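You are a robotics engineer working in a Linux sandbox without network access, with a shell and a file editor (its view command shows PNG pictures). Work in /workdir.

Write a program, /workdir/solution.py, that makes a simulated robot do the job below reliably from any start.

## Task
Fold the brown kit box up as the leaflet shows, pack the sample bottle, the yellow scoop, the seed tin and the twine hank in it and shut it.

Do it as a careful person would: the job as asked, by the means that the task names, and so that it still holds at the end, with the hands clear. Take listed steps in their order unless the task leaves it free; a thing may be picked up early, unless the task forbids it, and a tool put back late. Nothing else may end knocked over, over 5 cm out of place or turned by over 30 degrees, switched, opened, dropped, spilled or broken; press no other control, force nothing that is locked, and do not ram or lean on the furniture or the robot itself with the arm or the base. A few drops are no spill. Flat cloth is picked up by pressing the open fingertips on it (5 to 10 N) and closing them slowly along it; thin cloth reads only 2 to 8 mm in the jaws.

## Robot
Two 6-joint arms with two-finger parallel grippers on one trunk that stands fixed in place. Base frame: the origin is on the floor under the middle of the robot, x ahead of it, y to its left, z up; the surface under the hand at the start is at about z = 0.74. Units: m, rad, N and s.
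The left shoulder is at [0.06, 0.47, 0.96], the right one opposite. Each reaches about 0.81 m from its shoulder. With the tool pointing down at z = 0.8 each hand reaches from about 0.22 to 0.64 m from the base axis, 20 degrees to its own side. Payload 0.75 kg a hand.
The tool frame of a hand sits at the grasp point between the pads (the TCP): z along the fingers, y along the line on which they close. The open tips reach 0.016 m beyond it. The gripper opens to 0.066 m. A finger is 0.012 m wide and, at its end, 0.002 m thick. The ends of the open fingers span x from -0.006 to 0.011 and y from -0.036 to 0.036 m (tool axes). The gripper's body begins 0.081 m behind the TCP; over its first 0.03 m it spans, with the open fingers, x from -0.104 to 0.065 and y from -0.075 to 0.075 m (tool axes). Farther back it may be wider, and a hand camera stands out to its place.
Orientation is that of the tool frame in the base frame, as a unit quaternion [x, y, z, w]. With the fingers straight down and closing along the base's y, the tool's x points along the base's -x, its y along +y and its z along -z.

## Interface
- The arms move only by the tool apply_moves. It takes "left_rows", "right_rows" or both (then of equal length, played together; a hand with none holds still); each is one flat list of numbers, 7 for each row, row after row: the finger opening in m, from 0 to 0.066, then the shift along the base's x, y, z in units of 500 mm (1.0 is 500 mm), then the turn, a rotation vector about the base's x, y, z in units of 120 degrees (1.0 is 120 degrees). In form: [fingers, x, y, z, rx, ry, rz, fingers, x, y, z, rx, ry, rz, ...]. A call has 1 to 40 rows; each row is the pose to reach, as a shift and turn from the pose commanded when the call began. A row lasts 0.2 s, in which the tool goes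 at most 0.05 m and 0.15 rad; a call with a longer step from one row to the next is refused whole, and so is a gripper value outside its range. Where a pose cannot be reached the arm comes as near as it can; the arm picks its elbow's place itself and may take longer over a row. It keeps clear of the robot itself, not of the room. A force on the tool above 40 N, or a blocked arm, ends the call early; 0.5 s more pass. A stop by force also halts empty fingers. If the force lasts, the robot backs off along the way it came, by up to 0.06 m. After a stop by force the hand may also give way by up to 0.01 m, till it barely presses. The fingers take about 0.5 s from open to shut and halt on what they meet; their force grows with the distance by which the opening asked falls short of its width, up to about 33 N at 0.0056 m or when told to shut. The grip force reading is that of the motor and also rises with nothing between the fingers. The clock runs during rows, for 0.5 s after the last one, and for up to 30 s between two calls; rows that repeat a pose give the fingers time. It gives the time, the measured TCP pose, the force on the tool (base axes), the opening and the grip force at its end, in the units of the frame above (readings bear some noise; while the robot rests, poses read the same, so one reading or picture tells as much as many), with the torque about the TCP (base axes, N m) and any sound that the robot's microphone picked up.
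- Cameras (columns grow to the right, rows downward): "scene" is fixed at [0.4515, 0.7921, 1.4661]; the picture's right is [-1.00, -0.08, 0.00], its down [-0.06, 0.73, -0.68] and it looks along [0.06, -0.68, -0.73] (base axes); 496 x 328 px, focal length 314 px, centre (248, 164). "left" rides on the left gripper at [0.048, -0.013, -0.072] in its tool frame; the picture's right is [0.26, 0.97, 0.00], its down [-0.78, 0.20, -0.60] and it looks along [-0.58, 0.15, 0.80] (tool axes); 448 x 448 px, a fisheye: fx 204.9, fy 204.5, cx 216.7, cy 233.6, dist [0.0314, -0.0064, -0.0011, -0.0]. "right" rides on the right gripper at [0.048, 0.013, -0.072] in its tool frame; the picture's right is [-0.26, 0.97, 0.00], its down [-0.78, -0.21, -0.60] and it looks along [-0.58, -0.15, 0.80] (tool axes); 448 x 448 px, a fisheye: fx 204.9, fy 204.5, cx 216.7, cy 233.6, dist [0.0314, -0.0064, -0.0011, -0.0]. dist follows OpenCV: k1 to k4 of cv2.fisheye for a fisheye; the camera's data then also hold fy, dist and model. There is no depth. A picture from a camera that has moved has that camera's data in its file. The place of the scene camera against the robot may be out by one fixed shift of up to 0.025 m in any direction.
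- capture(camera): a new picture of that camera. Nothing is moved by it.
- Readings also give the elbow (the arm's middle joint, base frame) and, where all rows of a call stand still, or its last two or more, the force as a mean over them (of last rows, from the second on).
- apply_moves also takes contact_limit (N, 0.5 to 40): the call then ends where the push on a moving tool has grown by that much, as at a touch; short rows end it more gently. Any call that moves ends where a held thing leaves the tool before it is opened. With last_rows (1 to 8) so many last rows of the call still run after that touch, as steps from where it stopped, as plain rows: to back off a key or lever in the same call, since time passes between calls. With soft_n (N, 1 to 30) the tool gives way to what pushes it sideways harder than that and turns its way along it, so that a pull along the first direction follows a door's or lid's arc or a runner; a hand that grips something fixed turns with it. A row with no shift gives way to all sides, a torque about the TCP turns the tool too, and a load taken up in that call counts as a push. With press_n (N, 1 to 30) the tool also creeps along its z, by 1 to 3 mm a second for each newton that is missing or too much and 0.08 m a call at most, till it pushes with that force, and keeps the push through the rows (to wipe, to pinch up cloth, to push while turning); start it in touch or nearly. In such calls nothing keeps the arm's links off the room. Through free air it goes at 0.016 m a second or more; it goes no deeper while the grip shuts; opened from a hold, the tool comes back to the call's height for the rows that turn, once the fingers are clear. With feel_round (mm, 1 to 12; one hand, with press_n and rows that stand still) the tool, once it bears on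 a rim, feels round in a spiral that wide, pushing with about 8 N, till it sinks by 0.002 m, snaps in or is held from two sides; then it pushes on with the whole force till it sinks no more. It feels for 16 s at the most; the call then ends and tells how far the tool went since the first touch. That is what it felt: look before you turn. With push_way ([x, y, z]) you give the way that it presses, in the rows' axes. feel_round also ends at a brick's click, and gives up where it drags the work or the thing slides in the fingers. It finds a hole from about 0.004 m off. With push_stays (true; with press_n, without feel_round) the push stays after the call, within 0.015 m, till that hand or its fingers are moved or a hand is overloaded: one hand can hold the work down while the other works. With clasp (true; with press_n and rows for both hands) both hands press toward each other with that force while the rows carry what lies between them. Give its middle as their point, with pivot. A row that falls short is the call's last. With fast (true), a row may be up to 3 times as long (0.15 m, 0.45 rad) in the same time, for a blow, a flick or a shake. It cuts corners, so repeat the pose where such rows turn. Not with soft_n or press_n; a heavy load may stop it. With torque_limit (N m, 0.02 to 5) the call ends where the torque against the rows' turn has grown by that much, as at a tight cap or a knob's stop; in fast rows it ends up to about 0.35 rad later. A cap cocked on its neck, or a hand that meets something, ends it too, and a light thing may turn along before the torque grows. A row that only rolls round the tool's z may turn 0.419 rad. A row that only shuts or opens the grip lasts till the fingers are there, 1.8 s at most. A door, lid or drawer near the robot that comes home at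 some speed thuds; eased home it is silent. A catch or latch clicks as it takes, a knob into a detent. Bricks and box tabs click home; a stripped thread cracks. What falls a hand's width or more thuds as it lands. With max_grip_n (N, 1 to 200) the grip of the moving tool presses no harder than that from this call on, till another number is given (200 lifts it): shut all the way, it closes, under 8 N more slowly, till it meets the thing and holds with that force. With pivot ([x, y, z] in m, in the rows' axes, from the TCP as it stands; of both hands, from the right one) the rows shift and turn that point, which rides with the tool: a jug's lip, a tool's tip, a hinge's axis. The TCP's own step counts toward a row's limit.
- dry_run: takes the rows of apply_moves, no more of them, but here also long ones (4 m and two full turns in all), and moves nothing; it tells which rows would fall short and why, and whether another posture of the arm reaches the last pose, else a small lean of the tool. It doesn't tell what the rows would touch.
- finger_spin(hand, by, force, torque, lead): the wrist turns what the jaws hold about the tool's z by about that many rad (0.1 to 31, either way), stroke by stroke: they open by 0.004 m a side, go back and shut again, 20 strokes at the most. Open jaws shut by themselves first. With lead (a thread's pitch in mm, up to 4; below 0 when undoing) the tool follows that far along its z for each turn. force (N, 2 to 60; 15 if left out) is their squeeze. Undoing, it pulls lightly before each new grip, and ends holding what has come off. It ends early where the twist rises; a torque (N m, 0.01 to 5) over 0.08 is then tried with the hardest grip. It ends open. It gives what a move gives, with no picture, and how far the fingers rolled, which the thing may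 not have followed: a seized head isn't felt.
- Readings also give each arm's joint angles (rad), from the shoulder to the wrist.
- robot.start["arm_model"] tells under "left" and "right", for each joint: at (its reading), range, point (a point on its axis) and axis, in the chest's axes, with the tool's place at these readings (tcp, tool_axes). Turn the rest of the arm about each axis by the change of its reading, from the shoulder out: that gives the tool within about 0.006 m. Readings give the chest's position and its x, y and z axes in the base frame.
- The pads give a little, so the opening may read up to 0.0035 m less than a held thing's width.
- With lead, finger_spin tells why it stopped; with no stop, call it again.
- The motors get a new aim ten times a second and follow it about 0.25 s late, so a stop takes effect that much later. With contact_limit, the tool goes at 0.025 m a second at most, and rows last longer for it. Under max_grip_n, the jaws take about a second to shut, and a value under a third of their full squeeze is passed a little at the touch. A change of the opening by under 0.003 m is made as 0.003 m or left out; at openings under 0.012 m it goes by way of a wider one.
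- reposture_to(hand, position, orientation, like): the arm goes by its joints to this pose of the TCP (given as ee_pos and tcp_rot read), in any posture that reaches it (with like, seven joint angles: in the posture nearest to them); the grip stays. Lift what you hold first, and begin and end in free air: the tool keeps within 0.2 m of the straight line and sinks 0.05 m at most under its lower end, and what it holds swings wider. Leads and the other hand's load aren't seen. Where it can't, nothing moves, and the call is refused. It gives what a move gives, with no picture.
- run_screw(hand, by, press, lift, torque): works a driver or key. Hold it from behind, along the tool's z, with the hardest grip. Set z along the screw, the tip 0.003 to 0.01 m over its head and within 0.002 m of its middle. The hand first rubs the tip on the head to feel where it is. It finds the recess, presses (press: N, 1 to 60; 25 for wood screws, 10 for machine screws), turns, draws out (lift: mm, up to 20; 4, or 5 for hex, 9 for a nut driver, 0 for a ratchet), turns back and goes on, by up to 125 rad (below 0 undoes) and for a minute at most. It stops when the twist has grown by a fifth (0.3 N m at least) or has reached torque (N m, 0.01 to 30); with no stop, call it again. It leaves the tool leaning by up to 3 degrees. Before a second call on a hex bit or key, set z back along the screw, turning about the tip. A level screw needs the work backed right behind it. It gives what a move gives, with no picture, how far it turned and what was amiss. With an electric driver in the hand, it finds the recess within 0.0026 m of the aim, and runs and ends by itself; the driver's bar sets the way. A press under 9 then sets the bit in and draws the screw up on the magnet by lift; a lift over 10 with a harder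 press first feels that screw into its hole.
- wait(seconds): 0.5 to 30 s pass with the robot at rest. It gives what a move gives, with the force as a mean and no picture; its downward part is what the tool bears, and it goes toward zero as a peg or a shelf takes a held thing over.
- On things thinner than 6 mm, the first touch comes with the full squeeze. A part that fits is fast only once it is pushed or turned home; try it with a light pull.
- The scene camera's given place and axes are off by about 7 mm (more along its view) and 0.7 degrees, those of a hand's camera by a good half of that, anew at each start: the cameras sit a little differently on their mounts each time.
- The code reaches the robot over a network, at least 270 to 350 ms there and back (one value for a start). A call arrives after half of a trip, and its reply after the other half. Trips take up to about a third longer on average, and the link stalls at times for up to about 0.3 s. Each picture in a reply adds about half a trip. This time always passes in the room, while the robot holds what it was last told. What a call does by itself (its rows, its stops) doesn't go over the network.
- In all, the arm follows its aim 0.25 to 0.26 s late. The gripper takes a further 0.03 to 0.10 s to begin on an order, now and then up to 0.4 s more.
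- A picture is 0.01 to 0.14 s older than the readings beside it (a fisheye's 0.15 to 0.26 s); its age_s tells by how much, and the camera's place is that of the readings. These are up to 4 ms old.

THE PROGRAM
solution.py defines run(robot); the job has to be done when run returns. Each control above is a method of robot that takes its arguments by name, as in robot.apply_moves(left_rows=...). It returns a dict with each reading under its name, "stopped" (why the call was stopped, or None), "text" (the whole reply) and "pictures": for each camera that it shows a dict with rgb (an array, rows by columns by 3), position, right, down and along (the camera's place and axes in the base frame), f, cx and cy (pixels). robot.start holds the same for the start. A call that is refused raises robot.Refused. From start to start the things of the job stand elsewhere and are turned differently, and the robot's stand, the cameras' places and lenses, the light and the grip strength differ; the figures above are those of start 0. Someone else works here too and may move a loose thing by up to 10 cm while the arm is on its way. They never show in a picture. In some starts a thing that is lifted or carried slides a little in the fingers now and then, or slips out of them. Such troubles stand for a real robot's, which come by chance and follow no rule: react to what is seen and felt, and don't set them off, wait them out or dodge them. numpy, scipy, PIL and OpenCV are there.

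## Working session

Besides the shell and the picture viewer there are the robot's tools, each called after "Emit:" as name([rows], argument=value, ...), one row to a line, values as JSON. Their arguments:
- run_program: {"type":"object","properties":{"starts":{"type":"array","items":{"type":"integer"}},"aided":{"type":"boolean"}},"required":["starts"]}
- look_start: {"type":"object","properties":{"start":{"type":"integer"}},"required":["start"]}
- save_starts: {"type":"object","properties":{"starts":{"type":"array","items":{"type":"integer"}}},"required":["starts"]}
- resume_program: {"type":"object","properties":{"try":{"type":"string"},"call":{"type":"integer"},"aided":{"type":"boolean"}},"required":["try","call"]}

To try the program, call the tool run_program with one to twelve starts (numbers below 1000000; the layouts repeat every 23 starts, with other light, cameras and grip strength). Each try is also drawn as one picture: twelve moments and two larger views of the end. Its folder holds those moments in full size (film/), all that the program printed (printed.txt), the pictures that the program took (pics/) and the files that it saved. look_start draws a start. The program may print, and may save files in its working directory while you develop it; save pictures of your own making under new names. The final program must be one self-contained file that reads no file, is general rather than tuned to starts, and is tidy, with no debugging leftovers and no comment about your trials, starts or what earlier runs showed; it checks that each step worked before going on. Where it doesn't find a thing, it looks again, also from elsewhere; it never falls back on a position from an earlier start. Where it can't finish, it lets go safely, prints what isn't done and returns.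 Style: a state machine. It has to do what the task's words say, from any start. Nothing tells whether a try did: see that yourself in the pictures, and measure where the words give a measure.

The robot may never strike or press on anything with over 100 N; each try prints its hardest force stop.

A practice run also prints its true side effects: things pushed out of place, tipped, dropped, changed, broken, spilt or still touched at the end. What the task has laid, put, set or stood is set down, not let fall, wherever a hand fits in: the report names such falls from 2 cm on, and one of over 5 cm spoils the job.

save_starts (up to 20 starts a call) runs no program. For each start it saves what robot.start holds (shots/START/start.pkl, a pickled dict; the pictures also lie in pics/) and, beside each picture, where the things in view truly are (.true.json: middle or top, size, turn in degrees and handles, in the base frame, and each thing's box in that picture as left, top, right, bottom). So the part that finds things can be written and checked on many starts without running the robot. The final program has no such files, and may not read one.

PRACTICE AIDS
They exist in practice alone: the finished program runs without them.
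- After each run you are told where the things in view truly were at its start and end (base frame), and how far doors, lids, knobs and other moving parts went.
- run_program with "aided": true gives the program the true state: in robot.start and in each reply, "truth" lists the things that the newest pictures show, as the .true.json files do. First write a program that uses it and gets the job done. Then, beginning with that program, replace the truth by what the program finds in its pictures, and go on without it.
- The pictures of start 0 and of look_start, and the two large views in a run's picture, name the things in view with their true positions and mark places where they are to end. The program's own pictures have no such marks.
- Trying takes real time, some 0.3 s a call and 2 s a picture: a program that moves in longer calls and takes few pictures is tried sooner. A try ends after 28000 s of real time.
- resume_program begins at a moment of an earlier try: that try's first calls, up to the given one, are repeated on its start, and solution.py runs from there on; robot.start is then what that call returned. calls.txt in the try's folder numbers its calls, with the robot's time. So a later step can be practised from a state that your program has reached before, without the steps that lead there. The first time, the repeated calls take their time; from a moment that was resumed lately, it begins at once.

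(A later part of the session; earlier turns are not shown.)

```bash
cd /workdir && ls dev fk && cat mk.sh && cat dev/lib4.py
```

```text
dev:
e1.py
e2.py
e3.py
e4.py
e5.py
e6.py
e7.py
e8.py
e9.py
exp.py
f1.py
f2.py
f3.py
f4.py
f5.py
fake.py
fing.py
fit1.py
fit2.py
fit3.py
fit4.py
g1.py
g2.py
g3.py
g4.py
g5.py
g6.py
g7.py
g8.py
g9.py
h1.py
h2.py
h3.py
h4.py
h5.py
id1.py
lib0.py
lib1.py
lib2.py
lib3.py
lib4.py
pc.py
t1.py
trk.py
vis0.py
x1.py
x2.py

fk:
a.txt
b.txt
base.py
det.txt
det0.8.txt
det1.0.txt
det1.2.txt
det1.35.txt
f.sh
g.sh
out.txt
ro.py
ro2.py
t1.py
t10.py
t11.py
t12.py
t13.py
t14.py
t15.py
t2.py
t3.py
t4.py
t5.py
t6.py
t7.py
t8.py
t9.py
cat "$@" > /workdir/solution.py
import math, pickle, re
import numpy as np
import cv2
from scipy.spatial.transform import Rotation as Rot
from scipy.optimize import least_squares
from scipy.ndimage import map_coordinates,gaussian_filter
np.set_printoptions(precision=4,suppress=True,linewidth=200)
rad=math.radians
def Rx(a): c,s=math.cos(a),math.sin(a);return np.array([[1,0,0],[0,c,-s],[0,s,c]])
def Ry(a): c,s=math.cos(a),math.sin(a);return np.array([[c,0,s],[0,1,0],[-s,0,c]])
def Rz(a): c,s=math.cos(a),math.sin(a);return np.array([[c,-s,0],[s,c,0],[0,0,1]])
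def rv(R): return Rot.from_matrix(R).as_rotvec()
def mat(v): return Rot.from_rotvec(v).as_matrix()
DOWN=np.diag([-1.,1.,-1.])
SH={'left':np.array([0.06,0.47,0.96]),'right':np.array([0.06,-0.47,0.96])}
SG={'left':-1,'right':1}
LO=np.array([-3.054,-1.815,0.035,-3.054,-1.832,-3.054]);HI=np.array([3.054,1.2217,3.106,3.054,2.199,3.054])
def fk(h,q):
    s=SG[h];R1=Rz(s*q[0]);R2=R1@Ry(q[1]);R3=R2@Ry(q[2]);R=R3@Rz(s*q[3])@Ry(q[4])@Rz(s*q[5])
    e=SH[h]+R2@[0.0596,0,0.3];w=e+R3@[0,0,0.3]
    return w+R@[0,0,0.1997],R
def ik(h,p,R,near=None):
    s=SG[h];w=np.asarray(p)-0.1997*R[:,2]-SH[h]
    a1=math.atan2(w[1],w[0]);r=math.hypot(w[0],w[1]);D=math.hypot(r,w[2]);L1=0.30586
    c=(L1*L1+D*D-0.09)/(2*L1*D)
    if abs(c)>1: return None
    u=math.atan2(r,w[2])-math.acos(c);psi=math.atan2(r-L1*math.sin(u),w[2]-L1*math.cos(u))
    M=(Rz(a1)@Ry(psi)).T@R
    q5=math.acos(max(-1,min(1,M[2,2])));a4=math.atan2(M[1,2],M[0,2]);a6=math.atan2(M[2,1],-M[2,0])
    q=np.array([s*a1,u-0.1961,psi-u+0.1961,s*a4,q5,s*a6])
    if near is not None:
        best=None
        for c in (q,q*[1,1,1,1,-1,1]+[0,0,0,math.pi,0,math.pi]):
            c=near+(c-near+math.pi)%(2*math.pi)-math.pi
            if best is None or abs(c-near).sum()<abs(best-near).sum(): best=c
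        q=best
    return q
KJ=np.array([105,127,225,45,88,10.]);DEAD=np.array([2.8,18.6,7,2.7,3.7,3])/1000;FRIC=np.array([.25,2.32,1.6,.09,.32,.03])
def jac(h,q):
    s=SG[h];R2=Rz(s*q[0])@Ry(q[1]);R3=R2@Ry(q[2]);R4=R3@Rz(s*q[3]);Z=(R4@Ry(q[4]))[:,2]
    e=R2@[0.0596,0,0.3];w=e+R3[:,2]*0.3;p=w+Z*0.1997;ax=np.array([[0,0,s],R2[:,1],R2[:,1],s*R3[:,2],R4[:,1],s*Z])
    return np.r_[np.cross(ax,[p,p,p-e,p-w,p-w,p-w]).T,ax.T]
def sag(h,q):
    a,b=math.sin(q[1]),math.sin(q[1]+q[2]);return -1.4*jac(h,q)[2]/KJ+[0,0.017*a+0.0133*b,0.004*b,0,0,0]
def bias(q):
    a,b=math.sin(q[1]),math.sin(q[1]+q[2]);return np.array([0,-.66*a-.55*b,-.29*b,0,0,0])
LOGF=open('out.txt','w') if __name__!='__main__' else None
DETF=open('det.txt','w') if __name__!='__main__' else None
def det(*a): print(*a,file=DETF,flush=True)
def log(*a):
    det(*a)
    print(*a,file=LOGF,flush=True)
class Stop(Exception): pass
class Arm:
    def __init__(s,h):
        s.h=h;s.mid=np.zeros(6);s.w=np.zeros(6);s.s=np.zeros(6);s.still=np.zeros(6);s.lost=True
        s.dp=np.zeros(3);s.D=np.eye(3);s.g=0.066
class Bot:
    def __init__(s,robot,state=None):
        s.r=robot;s.pinned=None;s.last=robot.start;s.log=[];s.texts=[];s.calls=[];s.T={};s.A={h:Arm(h) for h in SH}
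        for h,a in s.A.items(): s.resync(h);a.g=s.last[h+'_gripper_width']
        s.upd(robot.start);s.trk=Tracker();s.seen={}
    def upd(s,r):
        for t in r.get('truth',[]) or []: s.T[t['name'].replace('brown kit box ','')]=t
        names=[t['name'] for t in r.get('truth',[]) or []]
        if 'brown kit box' not in names and 'brown kit box inside top' in names:
            t=s.T['inside top'];y=rad(t['yaw']);s.T['brown kit box']=dict(centre=[t['centre'][0]+0.0015*math.sin(y),t['centre'][1]-0.0015*math.cos(y),t['centre'][2]-0.0015],yaw=t['yaw'],tilt=t.get('tilt',0))
    def qm(s,h):
        q=np.array(s.last[h+'_joint angles'])[[0,1,3,4,5,6]]
        return ik(h,s.last[h+'_ee_pos'],fk(h,q)[1],q)
    def meas(s,h):
        return np.array(s.last[h+'_ee_pos']),fk(h,np.array(s.last[h+'_joint angles'])[[0,1,3,4,5,6]])[1]
    def true(s,h):
        a=s.A[h];p,R=s.meas(h);return p+a.dp,a.D@R
    def read(s,h): return np.array(s.last.get(h+'_mean force',s.last[h+'_contact_force']))
    def felt(s,h,sign=None):
        q=s.qm(h);return s.read(h)+(np.linalg.inv(jac(h,q).T)@(FRIC*(s.A[h].s if sign is None else sign)+bias(q)))[:3]
    def guess(s,h):
        q=s.qm(h);F=s.read(h);M=np.array(s.last[h+'_moment'])-np.cross(0.1997*fk(h,q)[1][:,2],F)
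        return fk(h,q-sag(h,q)-(jac(h,q).T@np.r_[F,M]+bias(q))/KJ)
    def resync(s,h):
        a=s.A[h];q=s.qm(h);a.cmd=s.guess(h);a.q=q;a.pose=s.true(h);a.s=np.zeros(6);a.w=np.zeros(6);a.lost=True
    def repost(s,h,p,R):
        a=s.A[h];q=ik(h,p-a.dp,a.D.T@R);c=fk(h,q-sag(h,q))
        s.last=s.r.reposture_to(hand=h,position=[float(x) for x in c[0]],orientation=[float(x) for x in Rot.from_matrix(c[1]).as_quat()],like=[float(x) for x in np.insert(q,2,0)])
        a.cmd=c;a.q=q;a.pose=(np.array(p,float),R);a.s=np.zeros(6);a.mid[:]=0;a.lost=False
    def expand(s,h,wps,v,w):
        a=s.A[h];p,R=a.pose;g=a.g;out=[];W=a.w
        for wp in wps:
            p1=p if wp[0] is None else np.asarray(wp[0],float);R1=R if wp[1] is None else wp[1];g1=g if len(wp)<3 or wp[2] is None else wp[2]
            d=rv(R1@R.T);n=max(1,math.ceil(np.linalg.norm(p1-p)/v-1e-6),math.ceil(np.linalg.norm(d)/w-1e-6),wp[3] if len(wp)>3 else 1)
            W1=wp[4] if len(wp)>4 else W if wp[0] is None else np.zeros(6)
            for i in range(1,n+1): out.append((p+(p1-p)*i/n,mat(d*i/n)@R,g+(g1-g)*i/n,W+(W1-W)*i/n))
            p,R,g,W=p1,R1,g1,W1
        return out
    def move(s,v=0.024,w=0.11,opts={},adapt=False,go_on=True,**hs):
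        seq={h:s.expand(h,x,v,w) for h,x in hs.items()};n=max(len(x) for x in seq.values());aims={};plan={}
        for h,x in seq.items():
            x+=[x[-1]]*(n-len(x));a=s.A[h];q=a.q;plan[h]=[]
            for p,R,g,W in x:
                q=ik(h,p-a.dp,a.D.T@R,q)
                if q is None or (q>HI).any() or (q<LO).any() or abs(q[4])<0.2: raise RuntimeError(f'unreachable {h} {p} {q}')
                plan[h].append(q)
        for h,x in seq.items():
            a=s.A[h];aims[h]=[]
            for q,(p,R,g,W) in zip(plan[h],x):
                dq=q-a.q;a.still=np.where(abs(dq)<0.0005,a.still+1,0);a.s=np.clip(a.s+dq/0.002,-1,1)
                if np.linalg.norm(W[:3])>1: a.s=np.where(a.still>1,a.s*0.3,a.s)
                a.q=q;aims[h].append(fk(h,q-a.mid-sag(h,q)+DEAD*a.s+jac(h,q).T@W/KJ)+(g,))
            a.pose=x[-1][:2];a.g=x[-1][2];a.w=x[-1][3]
        i=0;rows={h:[] for h in seq};prev={h:s.A[h].cmd for h in seq}
        for k in range(n):
            m=max(max(np.linalg.norm(aims[h][k][0]-prev[h][0])/0.048,np.linalg.norm(rv(aims[h][k][1]@prev[h][1].T))/0.145) for h in seq);m=max(1,math.ceil(m))
            for h in seq:
                p,R,g=aims[h][k];p0,R0=prev[h][:2];d=rv(R@R0.T)
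                rows[h]+=[(p0+(p-p0)*j/m,mat(d*j/m)@R0,g) for j in range(1,m+1)];prev[h]=aims[h][k]
        n=len(next(iter(rows.values())))
        while i<n:
            k=min(n,i+40)
            for h,x in rows.items():
                for j in range(i,k):
                    if np.linalg.norm(rv(x[j][1]@s.A[h].cmd[1].T))>2.6: k=j;break
            arg={}
            for h,x in rows.items():
                p0,R0=s.A[h].cmd;r=[]
                for p,R,g in x[i:k]: r+=[min(0.066,max(0.,float(g)))]+list(map(float,(p-p0)/0.5))+list(map(float,rv(R@R0.T)/rad(120)))
                arg[h+'_rows']=r
            s.last=s.r.apply_moves(**arg,**opts)
            for h,x in rows.items(): s.A[h].cmd=x[k-1][:2]
            for l in s.last['text'].split('\n'):
                if not l.startswith(('clock','left_','right_','chest','left joints','right joints','stops so')): (det if 'held thing' in l else log)('  !',l[11:70] if l.startswith('stopped') else l[:150],k-i)
            if s.last['stopped']:
                keep={h:(s.A[h].pose,s.A[h].q,s.A[h].w) for h in seq}
                for h in seq: s.resync(h)
                if not('held thing' in s.last['text'] and go_on):
                    det(s.last['text'].split('\n')[0:2],[l for l in s.last['text'].split('\n') if 'stopped' in l or 'contact' in l])
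                    if s.pinned and 'right' not in seq:
                        s.resync('right');w=s.pinned;s.pinned=None;s.move(right=[w[:3]+(3,w[4]),(None,None,None,2)]);s.pinned=w;det('repinned',s.read('right'))
                    return False
                for h in seq: s.A[h].pose,s.A[h].q,s.A[h].w=keep[h]
                j=int(re.search(r'stopped in row (\d+)',s.last['text']).group(1));i=min(i+j,n-1)
                while max(max(np.linalg.norm(rows[h][i][0]-s.A[h].cmd[0])/0.048,np.linalg.norm(rv(rows[h][i][1]@s.A[h].cmd[1].T))/0.145) for h in seq)>1:
                    for h in seq: (p,R,g),(p0,R0)=rows[h][i],s.A[h].cmd;rows[h].insert(i,((p+p0)/2,mat(rv(R@R0.T)/2)@R0,g))
                    n+=1
                continue
            i=k
            for h in seq:
                a=s.A[h];p,R=s.guess(h);m=s.meas(h);off=np.linalg.norm(p-a.cmd[0])*1000,np.linalg.norm(rv(R@a.cmd[1].T))*1000
                s.texts.append((s.last['clock'],h,np.round(off),np.round([np.linalg.norm(m[0]-a.cmd[0])*1000,np.linalg.norm(rv(m[1]@a.cmd[1].T))*1000]),s.last['text']))
        for h in seq:
            a=s.A[h];e=s.qm(h)-a.q
            s.calls.append(dict(h=h,q=a.q.copy(),e=e,s=a.s.copy(),aim=a.q-a.mid+DEAD*a.s,adapt=adapt,F=s.last.get(h+'_mean force')))
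            if adapt: a.mid=0.5*a.mid+0.5*(a.mid+e)*(1 if a.lost else 0.7)
        return True
    def cap(s,c,tag=''):
        r=s.r.capture(camera=c);s.texts.append((r.get('clock'),c,None,None,r['text']));s.upd(r);pic=r['pictures'][c]
        s.log.append(dict(cam=c,tag=tag,pic=pic,truth=r.get('truth'),last={k:v for k,v in s.last.items() if k not in('pictures','truth','text')}))
        return pic
    def save(s): pickle.dump(s.log,open('log.pkl','wb'));pickle.dump(s.calls,open('calls.pkl','wb'));pickle.dump(s.texts,open('texts.pkl','wb'))
    def st(s,h,tag=''):
        p,R=s.true(h);c,C=s.A[h].pose
        log(tag,h[0],'z',p[2].round(4),'err',((p-c)*1000).round(1),np.degrees(rv(R@C.T)).round(1),'F',np.array(s.last.get(h+'_mean force',s.last[h+'_contact_force'])).round(0),'g',s.last[h+'_gripper_width'],s.last[h+'_grasp_force'])
    def angles(s):
        b=s.T['brown kit box']
        log('   box',b['centre'],b['yaw'],b['tilt'],{''.join(x[0] for x in n.split()):t['now'] for n,t in s.T.items() if 'now' in t and abs(t['now'])>0.5})
    def frame(s):
        c,R=s.trk.box();return c/1000,R
def project(pic,P,pose=None):
    C=np.array([pic['right'],pic['down'],pic['along']]);o=pic['position']
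    if pose is not None: o,C=pose[0],pose[1].T
    X=(np.asarray(P)-o)@C.T
    if 'dist' in pic:
        r=np.hypot(X[...,0],X[...,1]);th=np.arctan2(r,X[...,2]);k=pic['dist'];t2=th*th
        s=th*(1+t2*(k[0]+t2*(k[1]+t2*(k[2]+t2*k[3]))))/np.maximum(r,1e-9)
        return np.stack([pic['f']*X[...,0]*s+pic['cx'],pic['fy']*X[...,1]*s+pic['cy']],-1)
    return np.stack([pic['f']*X[...,0]/X[...,2]+pic['cx'],pic['f']*X[...,1]/X[...,2]+pic['cy']],-1)
FINGER=np.array([[[1.4,-59.8,16],[9.8,-33,16],[-0.4,-33,16],[-36.4,-46.1,16]],[[1.7,68.9,16],[9.8,33,16],[-0.4,33,16],[-32.1,53.8,16]]])/1000
def mountfit(B,h,pic):
    p,R=B.meas(h);o=R.T@(pic['position']-p);C=R.T@np.array([pic['right'],pic['down'],pic['along']]).T
    P=[];N=[];F=[];sg=np.array([1,-SG[h],1]);half=B.last[h+'_gripper_width']/2
    for f in (0,1):
        m=FINGER[f]*sg;m[:,1]-=np.sign(m[1,1])*(0.033-half);cen=m.mean(0)
        for a,b,ts in ((m[1],m[0],np.arange(1.5,12,1)),(m[1],m[2],np.arange(2,8.5,0.6)),(m[2],m[3],np.arange(2,14,1.2))):
            d=(b-a)/np.linalg.norm(b-a);n=np.array([d[1],-d[0],0]);n*=np.sign(n@(a-cen))
            for t in ts: P.append(a+d*t/1000);N.append(n);F.append(d)
    P=np.array(P);N=np.array(N);F=np.array(F);S=pic['rgb'].astype(float).sum(2);I=gaussian_filter(np.log(S+30),0.6);S=gaussian_filter(S,0.5)
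    pr=lambda X,d:project(pic,X,(o+d,C));u=pr(P,0);t=pr(P+F*5e-4,0)-u;n=np.c_[t[:,1],-t[:,0]];n/=np.linalg.norm(n,axis=1)[:,None];n*=np.sign((n*(pr(P+N*5e-4,0)-u)).sum(1))[:,None]
    g=lambda I,q:map_coordinates(I,[q[...,1],q[...,0]],order=1)
    a=np.arange(-9,9.1,1.0)/1000;ds=np.stack(np.meshgrid(a,a,a*1.6),-1).reshape(-1,3)@C.T;u=project(pic,P-ds[:,None],(o,C))
    sc=np.clip(g(I,u+2.5*n)-g(I,u-2.5*n),-.5,.7).mean(1)+np.clip(g(I,u+n)-g(I,u-n),-.5,.7).mean(1);d=ds[sc.argmax()]
    for i in range(3):
        s=np.arange(-3,3.01,.25);u=pr(P,d);w=np.maximum(np.gradient(g(S,u[:,None]+n[:,None]*s[:,None]),axis=1),0)**2+1e-9;E=u+n*((w*s).sum(1)/w.sum(1))[:,None]
        r=least_squares(lambda x:((pr(P,x/1000)-E)*n).sum(1),d*1000,loss='cauchy',f_scale=0.5);d=r.x/1000
    B.A[h].mount=d;det('mount',h,(d*1000).round(1),sc.max().round(2),np.median(abs(r.fun)).round(2))
class Crease:
    def __init__(s,c,Rb,at,out,cam):
        s.o=c+Rb@np.array([at[0],at[1],0])/1000;s.ex=Rb@np.array([out[0],out[1],0.]);s.xt=Rb@np.array([cam[0],cam[1],0.]);s.lean=0
    def pose(s,x,z,tilt,g,gc=None,side=-1,N=0,n=1,T=0,on=None):
        t=rad(tilt);Z=s.ex*math.sin(t)-np.array([0,0,math.cos(t)]);u=s.ex*math.cos(t)+np.array([0,0,math.sin(t)])
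        R=np.array([s.xt,np.cross(Z,s.xt),Z]).T@Ry(-rad(s.lean))
        arm=(side*u*g/2+R@[4.7+np.clip(s.lean,-5,5),0,16])/1000;F=np.array([0,0,-N])-T*s.ex
        return s.o+(s.ex*x+np.array([0,0,z]))/1000-arm,R,(g if gc is None else gc)/1000,n,np.r_[F,np.cross(arm if on is None else arm+(on-side)*u*g/2000,F)]
    def tips(s,B,h):
        p,R=B.true(h);g=B.last[h+'_gripper_width'];out=[]
        for k in (1,-1):
            t=p+R@[0.0047+np.clip(s.lean,-5,5)/1000,k*g/2,0.016]-s.o;out.append([round(float(t@s.ex*1000),1),round(float(t[2]*1000),1)])
        return sorted(out)
    def tilt(s,B,h):
        Z=B.true(h)[1][:,2];return math.degrees(math.atan2(Z@s.ex,-Z[2]))
```

```bash
cd /workdir && cat dev/trk.py && cat dev/exp.py
```

```text
# ---------------------------------------------------------------- the box: panels in mm, drawn flat
def both(pts): return pts+[(-x,y) for x,y in pts[::-1]]
PANELS={'base':(None,(0,0),(1,0),both([(101.5,-66.5),(101.5,66.5)])),
 'front':('base',(0,-66.5),(0,-1),both([(102.5,-109.5),(102.5,-66.5)])),
 'top':('front',(0,-109.5),(0,-1),both([(98.6,-116.5),(99,-109.5)])),
 'inner':('top',(0,-116.5),(0,-1),both([(96.5,-156),(98.6,-116.5)])),
 'back':('base',(0,66.5),(0,1),both([(102.5,66.5),(102.5,109.7)])),
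 'lid':('back',(0,109.7),(0,1),both([(96.6,109.7),(96.6,232.5)])),
 'flap':('lid',(0,232.5),(0,1),both([(90,232.5),(79.5,267.5)]))}
for _s,_n in ((1,'R'),(-1,'L')):
    for _name,_parent,_at,_out,_pts in (
        ('side','base',(101.5,0),(1,0),[(101.5,-63.3),(145,-63.3),(145,63.3),(101.5,63.3)]),
        ('fear','side'+_n,(123,-63.3),(0,-1),[(104.5,-117),(133,-117),(143,-98),(143,-63.3),(104.5,-63.3)]),
        ('bear','side'+_n,(123,63.3),(0,1),[(104.5,63.3),(143,63.3),(143,95),(133,112),(104.5,112)]),
        ('wing','lid',(96.6,170),(1,0),[(96.6,113),(103,116),(115,128),(130,155),(130,214),(96.6,226.5)])):
        PANELS[_name+_n]=(_parent,(_s*_at[0],_at[1]),(_s*_out[0],_out[1]),[(_s*x,y) for x,y in _pts][::_s])
NAMES=list(PANELS);IDX={n:i for i,n in enumerate(NAMES)};UP=np.array([0,0,1.]);HALF=1.5
def panel_frames(ang):
    out={'base':(np.eye(3),np.zeros(3))}
    for n in NAMES[1:]:
        parent,at,o,_=PANELS[n];R0,t0=out[parent];at=np.array([at[0],at[1],HALF]);R=mat(np.array([o[1],-o[0],0.])*rad(ang[IDX[n]]))
        out[n]=(R0@R,t0+R0@(at-R@at))
    return np.array([out[n][0] for n in NAMES]),np.array([out[n][1] for n in NAMES])
def _outline():
    planes=[];S=[]
    for k,n in enumerate(NAMES):
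        pts=np.array(PANELS[n][3],float);pl=[(0,0,1,2*HALF),(0,0,-1,0)]
        for a,b in zip(pts,np.roll(pts,-1,0)):
            l=np.linalg.norm(b-a);d=(b-a)/l;pl.append((d[1],-d[0],0,d[1]*a[0]-d[0]*a[1]))
            for t in np.linspace(0,l,max(2,round(l/4.5))*2+1)[1::2]:
                p=a+d*t
                if n=='inner' and p[1]<-155.9 and 36<abs(p[0])<76:
                    if not 42<abs(p[0])<70: continue
                    p=p+[0,-2.5]
                if 1.5<t<l-1.5: S+=[(k,*p,z,*d,0,0) for z in (0,2*HALF)]
        planes.append(np.array(pl,float))
    for s in (1,-1):
        S+=[(0,s*x,-59.35,HALF,1,0,0,1) for x in np.arange(40,72,3.5)]
        S+=[(0,s*x,-59.35,2*HALF,0,1,0,2) for x in (37.3,74)]
    return planes,np.array(S)
PLANES,SAMPLES=_outline()
def cast(fr,o,D):
    """First panel that each ray meets: distance, panel, outward normal of the face."""
    T=np.full(len(D),np.inf);K=np.full(len(D),-1);N=np.zeros((len(D),3))
    for k,pl in enumerate(PLANES):
        n=pl[:,:3]@fr[0][k].T;den=D@n.T;den[abs(den)<1e-9]=1e-9;t=(pl[:,3]+n@(fr[1][k]-o))/den
        enter=np.where(den<0,t,-np.inf);j=enter.argmax(1);t0=enter.max(1)
        hit=(t0<np.where(den>0,t,np.inf).min(1))&(t0>0)&(t0<T);T[hit]=t0[hit];K[hit]=k;N[hit]=n[j[hit]]
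    return T,K,N
def unit(v): return v/np.maximum(np.linalg.norm(v,axis=-1,keepdims=True),1e-12)
def sample(im,q,order=1,cval=0): return map_coordinates(im,[q[...,1],q[...,0]],order=order,cval=cval)
class View:
    """One picture of a hand's camera with the pose that the hand read."""
    def __init__(s,pic,p,R,mount):
        s.pic=pic;s.p=p;s.arm=np.array(pic['position'])-p+R@mount;s.C=np.array([pic['right'],pic['down'],pic['along']]).T
        im=pic['rgb'].astype(np.float32);I=im.sum(2);sm=cv2.GaussianBlur(im,(0,0),0.7)
        s.warm=np.log((sm[...,0]+25)/(sm[...,2]+25));s.lum=np.log(sm.sum(2)+60)
        dark=I<np.clip(0.45*np.percentile(I,75),130,230)
        s.hidden=cv2.dilate(cv2.morphologyEx(dark.astype(np.uint8),cv2.MORPH_OPEN,np.ones((8,8))),np.ones((6,6)))
NA=len(NAMES);BOX=slice(0,6);ANG=slice(6,6+NA);HAND={'left':slice(6+NA,12+NA),'right':slice(12+NA,18+NA)};NX=18+NA
class Tracker:
    """State (mm, degrees): box x y z, tilt x y, yaw; the creases; each hand's error of place and turn."""
    def __init__(s):
        s.x=np.zeros(NX);s.x[2]=740;s.P=np.diag(np.r_[np.array([15,15,.2,.1,.1,5]),np.full(NA,.3),[5,5,5,3,3,3]*2]**2)
    def box(s,x=None):
        x=s.x if x is None else x
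        return x[:3].copy(),mat(np.radians([x[3],x[4],0]))@Rz(rad(x[5]))
    def hand(s,h,x=None):
        e=(s.x if x is None else x)[HAND[h]];return e[:3]/1000,mat(np.radians(e[3:]))
    def angle(s,n): return s.x[6+IDX[n]]
    def set(s,i,v,sd):
        i=6+IDX[i] if isinstance(i,str) else i
        s.x[i]=v;s.P[i,:]=0;s.P[:,i]=0;s.P[i,i]=sd*sd
    def loosen(s,i,sd):
        i=np.arange(NX)[6+IDX[i] if isinstance(i,str) else i];s.P[i,i]+=np.square(sd)
    def camera(s,h,v,x):
        """The camera's place (mm) and axes in the box's frame."""
        c,Rb=s.box(x);dp,D=s.hand(h,x);return Rb.T@((v.p+dp+D@v.arm)*1000-c),Rb.T@D@v.C
    def points(s,x,S,fr=None):
        R,t=fr or panel_frames(x[ANG]);k=S[:,0].astype(int);return np.einsum('nij,nj->ni',R[k],S[:,1:4])+t[k]
    def edges(s,h,v,x):
        """Outline points in view: samples, pixels, pixel normals and kinds (0 against the table, 1 slot, 2 against card)."""
        fr=panel_frames(x[ANG]);cam=s.camera(h,v,x);S=SAMPLES;k=S[:,0].astype(int);P=s.points(x,S,fr)
        ray=P-cam[0];dist=np.linalg.norm(ray,axis=1);ray/=dist[:,None];along=np.einsum('nij,nj->ni',fr[0][k],S[:,4:7]);side=unit(np.cross(ray,along))
        hit=[cast(fr,cam[0],unit(ray*dist[:,None]+side*d)) for d in (-0.4,0.4)]
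        flip=hit[0][0]>hit[1][0];near=np.minimum(hit[0][0],hit[1][0]);far=np.maximum(hit[0][0],hit[1][0]);side[flip]*=-1
        own=np.where(flip,hit[1][1],hit[0][1])==k;seen=own&(abs(near-dist)<3)
        wide=cast(fr,cam[0],unit(ray*dist[:,None]+side*(1+dist[:,None]*0.022)))
        kind=np.full(len(S),-1);kind[seen&np.isinf(far)&np.isinf(wide[0])]=0
        kind[seen&np.isfinite(far)&(far>dist+7)]=2
        kind[S[:,7]>0]=np.where((near>dist-5)&(S[:,7]==1),1,-1)[S[:,7]>0]
        u=project(v.pic,P,cam);t=unit(project(v.pic,P+along*0.5,cam)-u);n=np.c_[t[:,1],-t[:,0]]
        n*=np.sign((n*(project(v.pic,P+side*0.5,cam)-u)).sum(1))[:,None]
        ok=(kind>=0)&(ray@cam[1][:,2]>0.4)&(abs((ray*along).sum(1))<0.97)&(sample(v.hidden,u,0,1)==0)
        return S[ok],u[ok],n[ok],kind[ok]
    def response(s,v,u,n,kind,reach):
        """How much each place along the normals looks like the edge sought, from 0 to 1."""
        off=np.arange(-reach-3,reach+3.01,0.5);t=np.c_[-n[:,1],n[:,0]];q=u[:,None]+n[:,None]*off[None,:,None]
        W,L=(sum(sample(im,q+t[:,None]*d) for d in (-1.5,0,1.5))/3 for im in (v.warm,v.lum));m=slice(6,-6)
        r=np.where((kind==0)[:,None],(W[:,4:-8]-W[:,8:-4])/0.12,np.where((kind==1)[:,None],(np.minimum(L[:,:-12],L[:,12:])-L[:,m])/0.25,abs(L[:,4:-8]-L[:,8:-4])/0.2))
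        r=np.maximum(r,0);return off[m],np.where(sample(v.hidden,q[:,m],0,1)>0,0,r/(1+r))
    def score(s,h,v,x,panels=None,reach=1.5):
        S,u,n,kind=s.edges(h,v,x)
        if panels: keep=np.isin(S[:,0],[IDX[p] for p in panels]);u,n,kind=u[keep],n[keep],kind[keep]
        if not len(u): return 0.,0
        return float(s.response(v,u,n,kind,reach)[1].max(1).mean()),len(u)
    def update(s,views,reaches=(14,9,6,4,2.5,2)):
        x0=s.x.copy();x=x0.copy();info=np.linalg.inv(s.P+1e-6*np.eye(NX))
        for reach in reaches:
            obs=[]
            for h,v in views:
                S,u,n,kind=s.edges(h,v,x)
                if len(u)<5: continue
                off,r=s.response(v,u,n,kind,reach);j=(r*(1-0.3*(off/reach)**2))[:,1:-1].argmax(1)+1;i=np.arange(len(j));best=r[i,j]
                frac=np.clip(0.5*(r[i,j-1]-r[i,j+1])/np.minimum(r[i,j-1]-2*best+r[i,j+1],-1e-9),-1,1);ok=best>0.2
                obs.append((h,v,S[ok],(u+n*(off[j]+0.5*frac)[:,None])[ok],n[ok],(np.choose(kind,[1,1,0.5])*np.minimum(1,best*2))[ok]))
            if not obs: return 0,9
            def res(x):
                fr=panel_frames(x[ANG]);return np.concatenate([((project(v.pic,s.points(x,S,fr),s.camera(h,v,x))-tg)*n).sum(1) for h,v,S,tg,n,w in obs])
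            e=res(x);J=np.array([(res(x+d*0.01)-e)/0.01 for d in np.eye(NX)]).T;w0=np.concatenate([o[5] for o in obs]);step=np.zeros(NX)
            for scale in (max(reach/2,.8),)*2+(max(reach/4,.6),)*3+(max(reach/7,.5),)*3:
                w=w0/(1+((e+J@step)/scale)**2)/max(scale,1)**2;H=info+J.T@(J*w[:,None])
                step=np.linalg.solve(H,info@(x0-x)-J.T@(w*e))
            x=x+step
        s.x=x;s.P=np.linalg.inv(H);e=abs(e+J@step)
        return int((e<1).sum()),float((e<1).sum()/sum(len(s.edges(h,v,x)[1]) for h,v in views))
TRUTH={'front':'front wall','top':'wall top','inner':'inner wall','back':'back wall','lid':'lid','flap':'lid flap'}
for _n,_w in (('R','right'),('L','left')): TRUTH.update({'side'+_n:_w+' side','fear'+_n:_w+' front ear','bear'+_n:_w+' back ear','wing'+_n:_w+' lid wing'})
def overlay(T,h,v,k=2):
    im=cv2.resize(v.pic['rgb'][...,::-1],None,fx=k,fy=k,interpolation=cv2.INTER_CUBIC);S,u,n,kind=T.edges(h,v,T.x)
    for a,b in zip(u,kind): cv2.circle(im,tuple(int(round(c)) for c in (a+.5)*k-.5),1,[(0,0,255),(255,255,0),(255,0,0)][b],-1)
    return im[::-1,::-1].copy()

HOLD=(None,None,None,2)
def grip(B,h): return round(B.last[h+'_gripper_width']*1000,1),B.last[h+'_grasp_force']
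def short(n): return n[:2]+n[-1] if n[-1] in 'LR' else n[:3]
def look(B,h,tag='',aid=True):
    pic=B.cap(h,str(tag));a=B.A[h];T=B.trk;p,R=B.meas(h)
    if not hasattr(a,'mount'): mountfit(B,h,pic)
    if h in B.seen:
        p0,R0=B.seen[h];d=np.linalg.norm(p-p0)/0.05+np.linalg.norm(rv(R@R0.T))/0.3;T.loosen(HAND[h],np.array([1,1,1,.5,.5,.5])*min(0.5+d,3))
    B.seen[h]=(p,R);b=B.T['brown kit box'];t=1+b['tilt']
    for i,v,sd in ((0,b['centre'][0]*1000,1),(1,b['centre'][1]*1000,1),(5,b['yaw'],.5)): T.set(i,v,sd)
    T.set(2,b['centre'][2]*1000-1.5 if b['centre'][2]>0.7425 else 740,.2 if b['centre'][2]<0.7425 else 1);T.set(3,0,b['tilt']+.1);T.set(4,0,b['tilt']+.1)
    for n,w in TRUTH.items():
        if w in B.T: T.set(n,B.T[w]['now'],.5)
    v=View(pic,p,R,a.mount);q=T.update([(h,v)]);B.log[-1].update(x=T.x.copy(),mount=a.mount,pR=(p,R))
    old=(a.dp,a.D);a.dp,a.D=T.hand(h);a.pose=(a.pose[0]+a.dp-old[0],a.D@old[1].T@a.pose[1])
    return q
def state(B):
    b=B.T['brown kit box']
    return f"box {int(b['centre'][0]*1000)},{int(b['centre'][1]*1000)},{int(b['centre'][2]*1000)-741} {int(b['yaw'])} t{b['tilt']} "+' '.join(f"{short(n)}={B.T[w]['now']}" for n,w in TRUTH.items() if w in B.T and abs(B.T[w]['now'])>0.9 and (B.T[w]['now']!=B.said.get(n) or 0)) + (B.said.update({n:B.T[w]['now'] for n,w in TRUTH.items() if w in B.T}) or '')
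def rep(B,h,K,tag,cal=False):
    if cal: q=look(B,h,tag)
    else: B.cap(h,str(tag))
    (det if tag in('top','drag') else log)(tag,K.tips(B,h) if K else '',force(B,h,K),'g',*grip(B,h),state(B),(q[0],round(q[1],2)) if cal else '')
def crease(B,at,out,cam):
    return Crease(*B.frame(),at,out,cam)
def run(robot):
    B=Bot(robot);B.said={}
    try: job(B)
    except Exception:
        import traceback;log(traceback.format_exc()[-500:])
    B.save()
def straddle(K,L,a,th,beta,sq=0,N=0,n=1,side=-1):
    t,b=rad(th),rad(beta);e=(L-a)*math.sin(b)-3*math.cos(b);g=(L-a)*math.cos(b)+3*math.sin(b)-0.05*e
    x,z=a*math.cos(t)-1.5*math.sin(t),1.5+a*math.sin(t)+1.5*math.cos(t)
    if side>0: return K.pose(x+g*math.cos(t-b),z+g*math.sin(t-b),th-beta,g-sq,side=1,n=n)
    return K.pose(x,z,th-beta,g,g-sq,N=N,n=n)

FLAPS={'sideR':((101.5,0),(1,0),43.5),'sideL':((-101.5,0),(-1,0),43.5),'inner':((0,-109.5),(0,-1),46.5),'flap':((0,232.5),(0,1),35),'wingR':((96.6,185),(1,0),33.4),'wingL':((-96.6,185),(-1,0),33.4)}
def angle(B,n): return (B.T[TRUTH[n]]['now'] if TRUTH[n] in B.T else B.trk.angle(n))+(angle(B,'top') if n=='inner' else 0)
def pick_cam(B,h,at,out,poses):
    best=None
    for s in (1,-1):
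        cam=(-out[1]*s,out[0]*s);K=crease(B,at,out,cam);q=B.A[h].q;cost=0
        for a in poses:
            q1=ik(h,*K.pose(*a)[:2])
            if q1 is None or (q1>HI-.08).any() or (q1<LO+.08).any() or q1[4]<0.3: cost=1e9;break
            cost+=abs(q1-q).max()+0.5*abs(q1[5]);q=q1
        if best is None or cost<best[0]: best=(cost,cam)
    return best[1] if best[0]<1e8 else None
def travel(B,h,p,R,g):
    a=B.A[h];z=max(p[2],a.pose[0][2],0.825)
    if a.lost: B.move(**{h:[(np.r_[a.pose[0][:2],z],None)]});B.repost(h,np.r_[p[:2],z],R)
    q0=ik(h,np.r_[a.pose[0][:2],z]-a.dp,a.D.T@a.pose[1],a.q);q1=ik(h,np.r_[p[:2],z]-a.dp,a.D.T@R)
    n=max(1,int(abs(q1-q0).max()/0.3));way=[(np.r_[a.pose[0][:2],z],None)]
    for i in range(1,n+1):
        P,Q=fk(h,q0+(q1-q0)*i/n);way.append((np.r_[(P+a.dp)[:2],z],a.D@Q,g))
    B.move(v=0.045,w=0.14,adapt=True,**{h:way+[(p,R,g),HOLD]})
def bite(L,d,th,e):
    x=L*math.cos(rad(th))+d+1.5*math.sin(rad(th));y=L*math.sin(rad(th))-1.5-1.5*math.cos(rad(th));r=math.hypot(x,y)
    return math.degrees(math.atan2(y,x)-math.asin(e/r)),math.sqrt(r*r-e*e)
def force(B,h,K=None):
    F=B.felt(h)
    if K: F=[F@K.ex,F@K.xt,F[2]]
    return f'{np.linalg.norm(B.read(h)):.0f}:'+','.join(f'{x:.0f}' for x in F)
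def lever(B,h,name,cam,N=14,top=54):
    at,out,L=FLAPS[name];K=crease(B,at,out,cam)
    travel(B,h,*K.pose(L+3,20,-2,66,side=1)[:3]);look(B,h,'hover');K=crease(B,at,out,cam);th0=angle(B,name)
    if th0>19: return th0
    xe=L*math.cos(rad(th0))+1.5*math.sin(rad(th0));d=66-xe-2.5;t=-2.0;e=max(0,L*math.sin(rad(th0))-0.7)
    B.move(v=0.008,**{h:[K.pose(-d,10,t,66),K.pose(-d,3,t,66),K.pose(-d,3,t,66,N=N,T=1,n=3),HOLD]});t0=K.tilt(B,h)
    look(B,h,'down');K=crease(B,at,out,cam);tp=K.tips(B,h);t1=K.tilt(B,h);K.o=K.o+[0,0,(tp[0][1]-3)/1000]
    r=K.o[:2]-SH[h][:2];psi=math.degrees(math.acos(unit(r)@K.ex[:2]));d=-tp[0][0];g=66-max(0,tp[1][0]-xe-2.5);ps=[]
    for i in range(4):
        g-=5.3 if i==0 else 3.1
        B.move(**{h:[K.pose(-d,3,t,B.A[h].g*1000,N=N,T=2,n=2),K.pose(-d,3,t,d+xe,g,N=N,T=2),HOLD]});w,f=grip(B,h);ps.append((w,f,round(K.tilt(B,h),1)));d=min(d,w-xe+1)
        if f>6: break
        t+=0.5
    out=[];off=t+2.6-0.6;th=th0
    if f>4:
        for stop in (th0+15,top):
            way=[]
            while th<stop:
                th+=2.5 if stop<top else 4;t,gc=bite(L,d,th,e)
                if gc-g<(3.4 if th<th0+4 else 4.4): g-=3.1;d-=0.3
                way.append(K.pose(-d,3,t+off,gc,g,N=N,T=min(7,2+(th-th0))))
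            ok=B.move(**{h:way+[HOLD]});B.cap(h);out.append((round(angle(B,name)),grip(B,h)[1],force(B,h)))
            if grip(B,h)[1]<2 or not ok: break
    t=K.tilt(B,h);w=grip(B,h)[0]
    B.move(**{h:[K.pose(-d,3,t,w,w+3,N=3,n=2),K.pose(-d,5,t,min(w+8,66),n=2),K.pose(-d,20,max(t-10,0),66,n=2),K.pose(-d,45,0,66),HOLD]});look(B,h,'free')
    log(f'{name} psi{psi:.0f} r{np.linalg.norm(r):.2f} from {th0:.1f} t {t0:.1f}/{t1:.1f}',tp,ps,out,'->',round(angle(B,name),1));return angle(B,name)
def W(B,p): c,Rb=B.frame();return c+Rb@np.array(p,float)/1000
def drag(B,h,at,to):
  for i in range(2):
    c,Rb=B.frame();d=np.r_[np.array(to)-c[:2],0]
    if np.linalg.norm(d)<0.014: return
    cam=pick_cam(B,h,at,(1,0),[(0,3,0,40)]);K=crease(B,at,(1,0),cam)
    travel(B,h,*K.pose(0,15,0,40,side=0)[:3]);a=[K.pose(0,3,0,40,side=0),K.pose(0,3,0,40,side=0,N=6,n=2)];K.o=K.o+d+unit(d)*0.008
    B.move(v=0.016,**{h:a+[K.pose(0,3,0,40,side=0,N=6),HOLD]});det('   lag',K.tips(B,h));K.o=K.o-unit(d)*0.008
    B.move(**{h:[K.pose(0,3,0,40,side=0,n=2),K.pose(0,60,0,66,side=0),HOLD]});rep(B,h,None,'drag',1)
def twist(B,h,name,cam,tilt=54,N=2):
    at,out,L=FLAPS[name];K=crease(B,at,out,cam);th=angle(B,name);t0=max(th-48,-25);be=th-t0;xe=L*math.cos(rad(th))+1
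    a=L-27
    while 1.5+a*math.sin(rad(th))+1.5+((L-a)*math.cos(rad(be))+2)*math.sin(rad(t0))<2.5: a+=0.5
    travel(B,h,*K.pose(xe+5,L*math.sin(rad(th))+8,t0,40,side=1)[:3]);look(B,h,'above');K=crease(B,at,out,cam);a2=max(a,L-23)
    way=[K.pose(xe+3,4,t0,40,side=1),straddle(K,L,a,th,be,-12,side=1),straddle(K,L,a,th,be,n=2)]+[straddle(K,L,a+1,th+k,be) for k in (10,20,30)]
    B.move(v=0.009,**{h:way+[HOLD]});rep(B,h,K,'   in')
    way=[straddle(K,L,a2,t+b,b,sq,N=N) for t,b,sq in ((t0+35,58,1),(t0+39,66,2),(t0+43,74,3),(t0+49,82,4),(36,88,6),(tilt,90,8))]
    B.move(w=0.09,**{h:way+[HOLD]});rep(B,h,K,'   twist')
    B.move(w=0.12,**{h:[straddle(K,L,a2,t+90,90,8,N=1) for t in (40,25,10)]+[K.pose(0,a2+2,0,20,side=0,n=2),K.pose(0,70,0,40,side=0),HOLD]});rep(B,h,None,'   free',1)
def two(B,I,O,sign,N=0,gc=None,n=1):
    """Tips at I and O (box mm)."""
    I,O=W(B,I),W(B,O);g=np.linalg.norm(O-I);y=(O-I)/g;Z=unit(-UP+y*y[2]);y=y*sign;R=np.array([np.cross(y,Z),y,Z]).T
    p=(I+O)/2-R@[0.0047,0,0.016];F=np.array([0,0,-N])
    return p,R,g if gc is None else gc/1000,n,np.r_[F,np.cross(I-p,F)]
def ear(B,h,sx,sy,N=10):
    P=np.array([24,29.]);loc=lambda q,z:(sx*(101.5-q[0]),sy*(63.3-q[1]),z)
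    path=[(-21,-14),(-9,-20),(6,-22),(20,-14),(28,-2),(31,12),(29.5,22.5)];best=None
    for sign in (1,-1):
        qs=[ik(h,*two(B,loc(P,3),loc(q,6),sign)[:2]) for q in path]
        if any(q is None for q in qs): continue
        cost=max(abs(q[5]) for q in qs)+10*max(abs(a-b).max()>2 for a,b in zip(qs,qs[1:]))
        if best is None or cost<best[0]: best=(cost,sign)
    sign=best[1];pose=lambda q,z,up=0,**k:two(B,loc(P,3+up),loc(q,z+up),sign,**k)
    travel(B,h,*pose(path[0],7,52)[:3]);rep(B,h,None,'ear',1)
    zs=[3+np.linalg.norm(P-q)*0.07 for q in path]
    B.move(v=0.012,**{h:[pose(path[0],7,52),pose(path[0],7),pose(path[0],7,N=N,n=2)]+[pose(q,z,N=N,n=2) for q,z in zip(path[1:5],zs[1:])]+[HOLD]});rep(B,h,None,'   90')
    B.move(**{h:[pose(q,z,N=N,n=2) for q,z in zip(path[5:],zs[5:])]+[pose(path[-1],zs[-1],N=N,gc=2,n=2),HOLD]});rep(B,h,None,'   in')
    B.move(**{h:[pose(path[5],zs[5],N=N,n=2),pose(path[4],zs[4],N=N,n=2),pose(path[3],zs[3],N=4,n=2),pose(path[3],zs[3],3,n=2),pose(path[3],zs[3],60),HOLD]});rep(B,h,None,'   free',1)
def raise_flap(B,h,name,**k):
    at,out,L=FLAPS[name];cam=pick_cam(B,h,at,out,[(-20,30,0,66),(-20,3,45,60),(15,10,-20,20),(-15,15,54,5)])
    for i in range(4):
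        if lever(B,h,name,cam)>19: break
    twist(B,h,name,cam,**k)
def wake(B,h='left'):
    B.cap('scene');B.repost('right',np.array([0.35,-0.3,0.95]),DOWN);B.repost(h,np.array([0.42,0.25,0.93]),DOWN);rep(B,h,None,'top',1)
```

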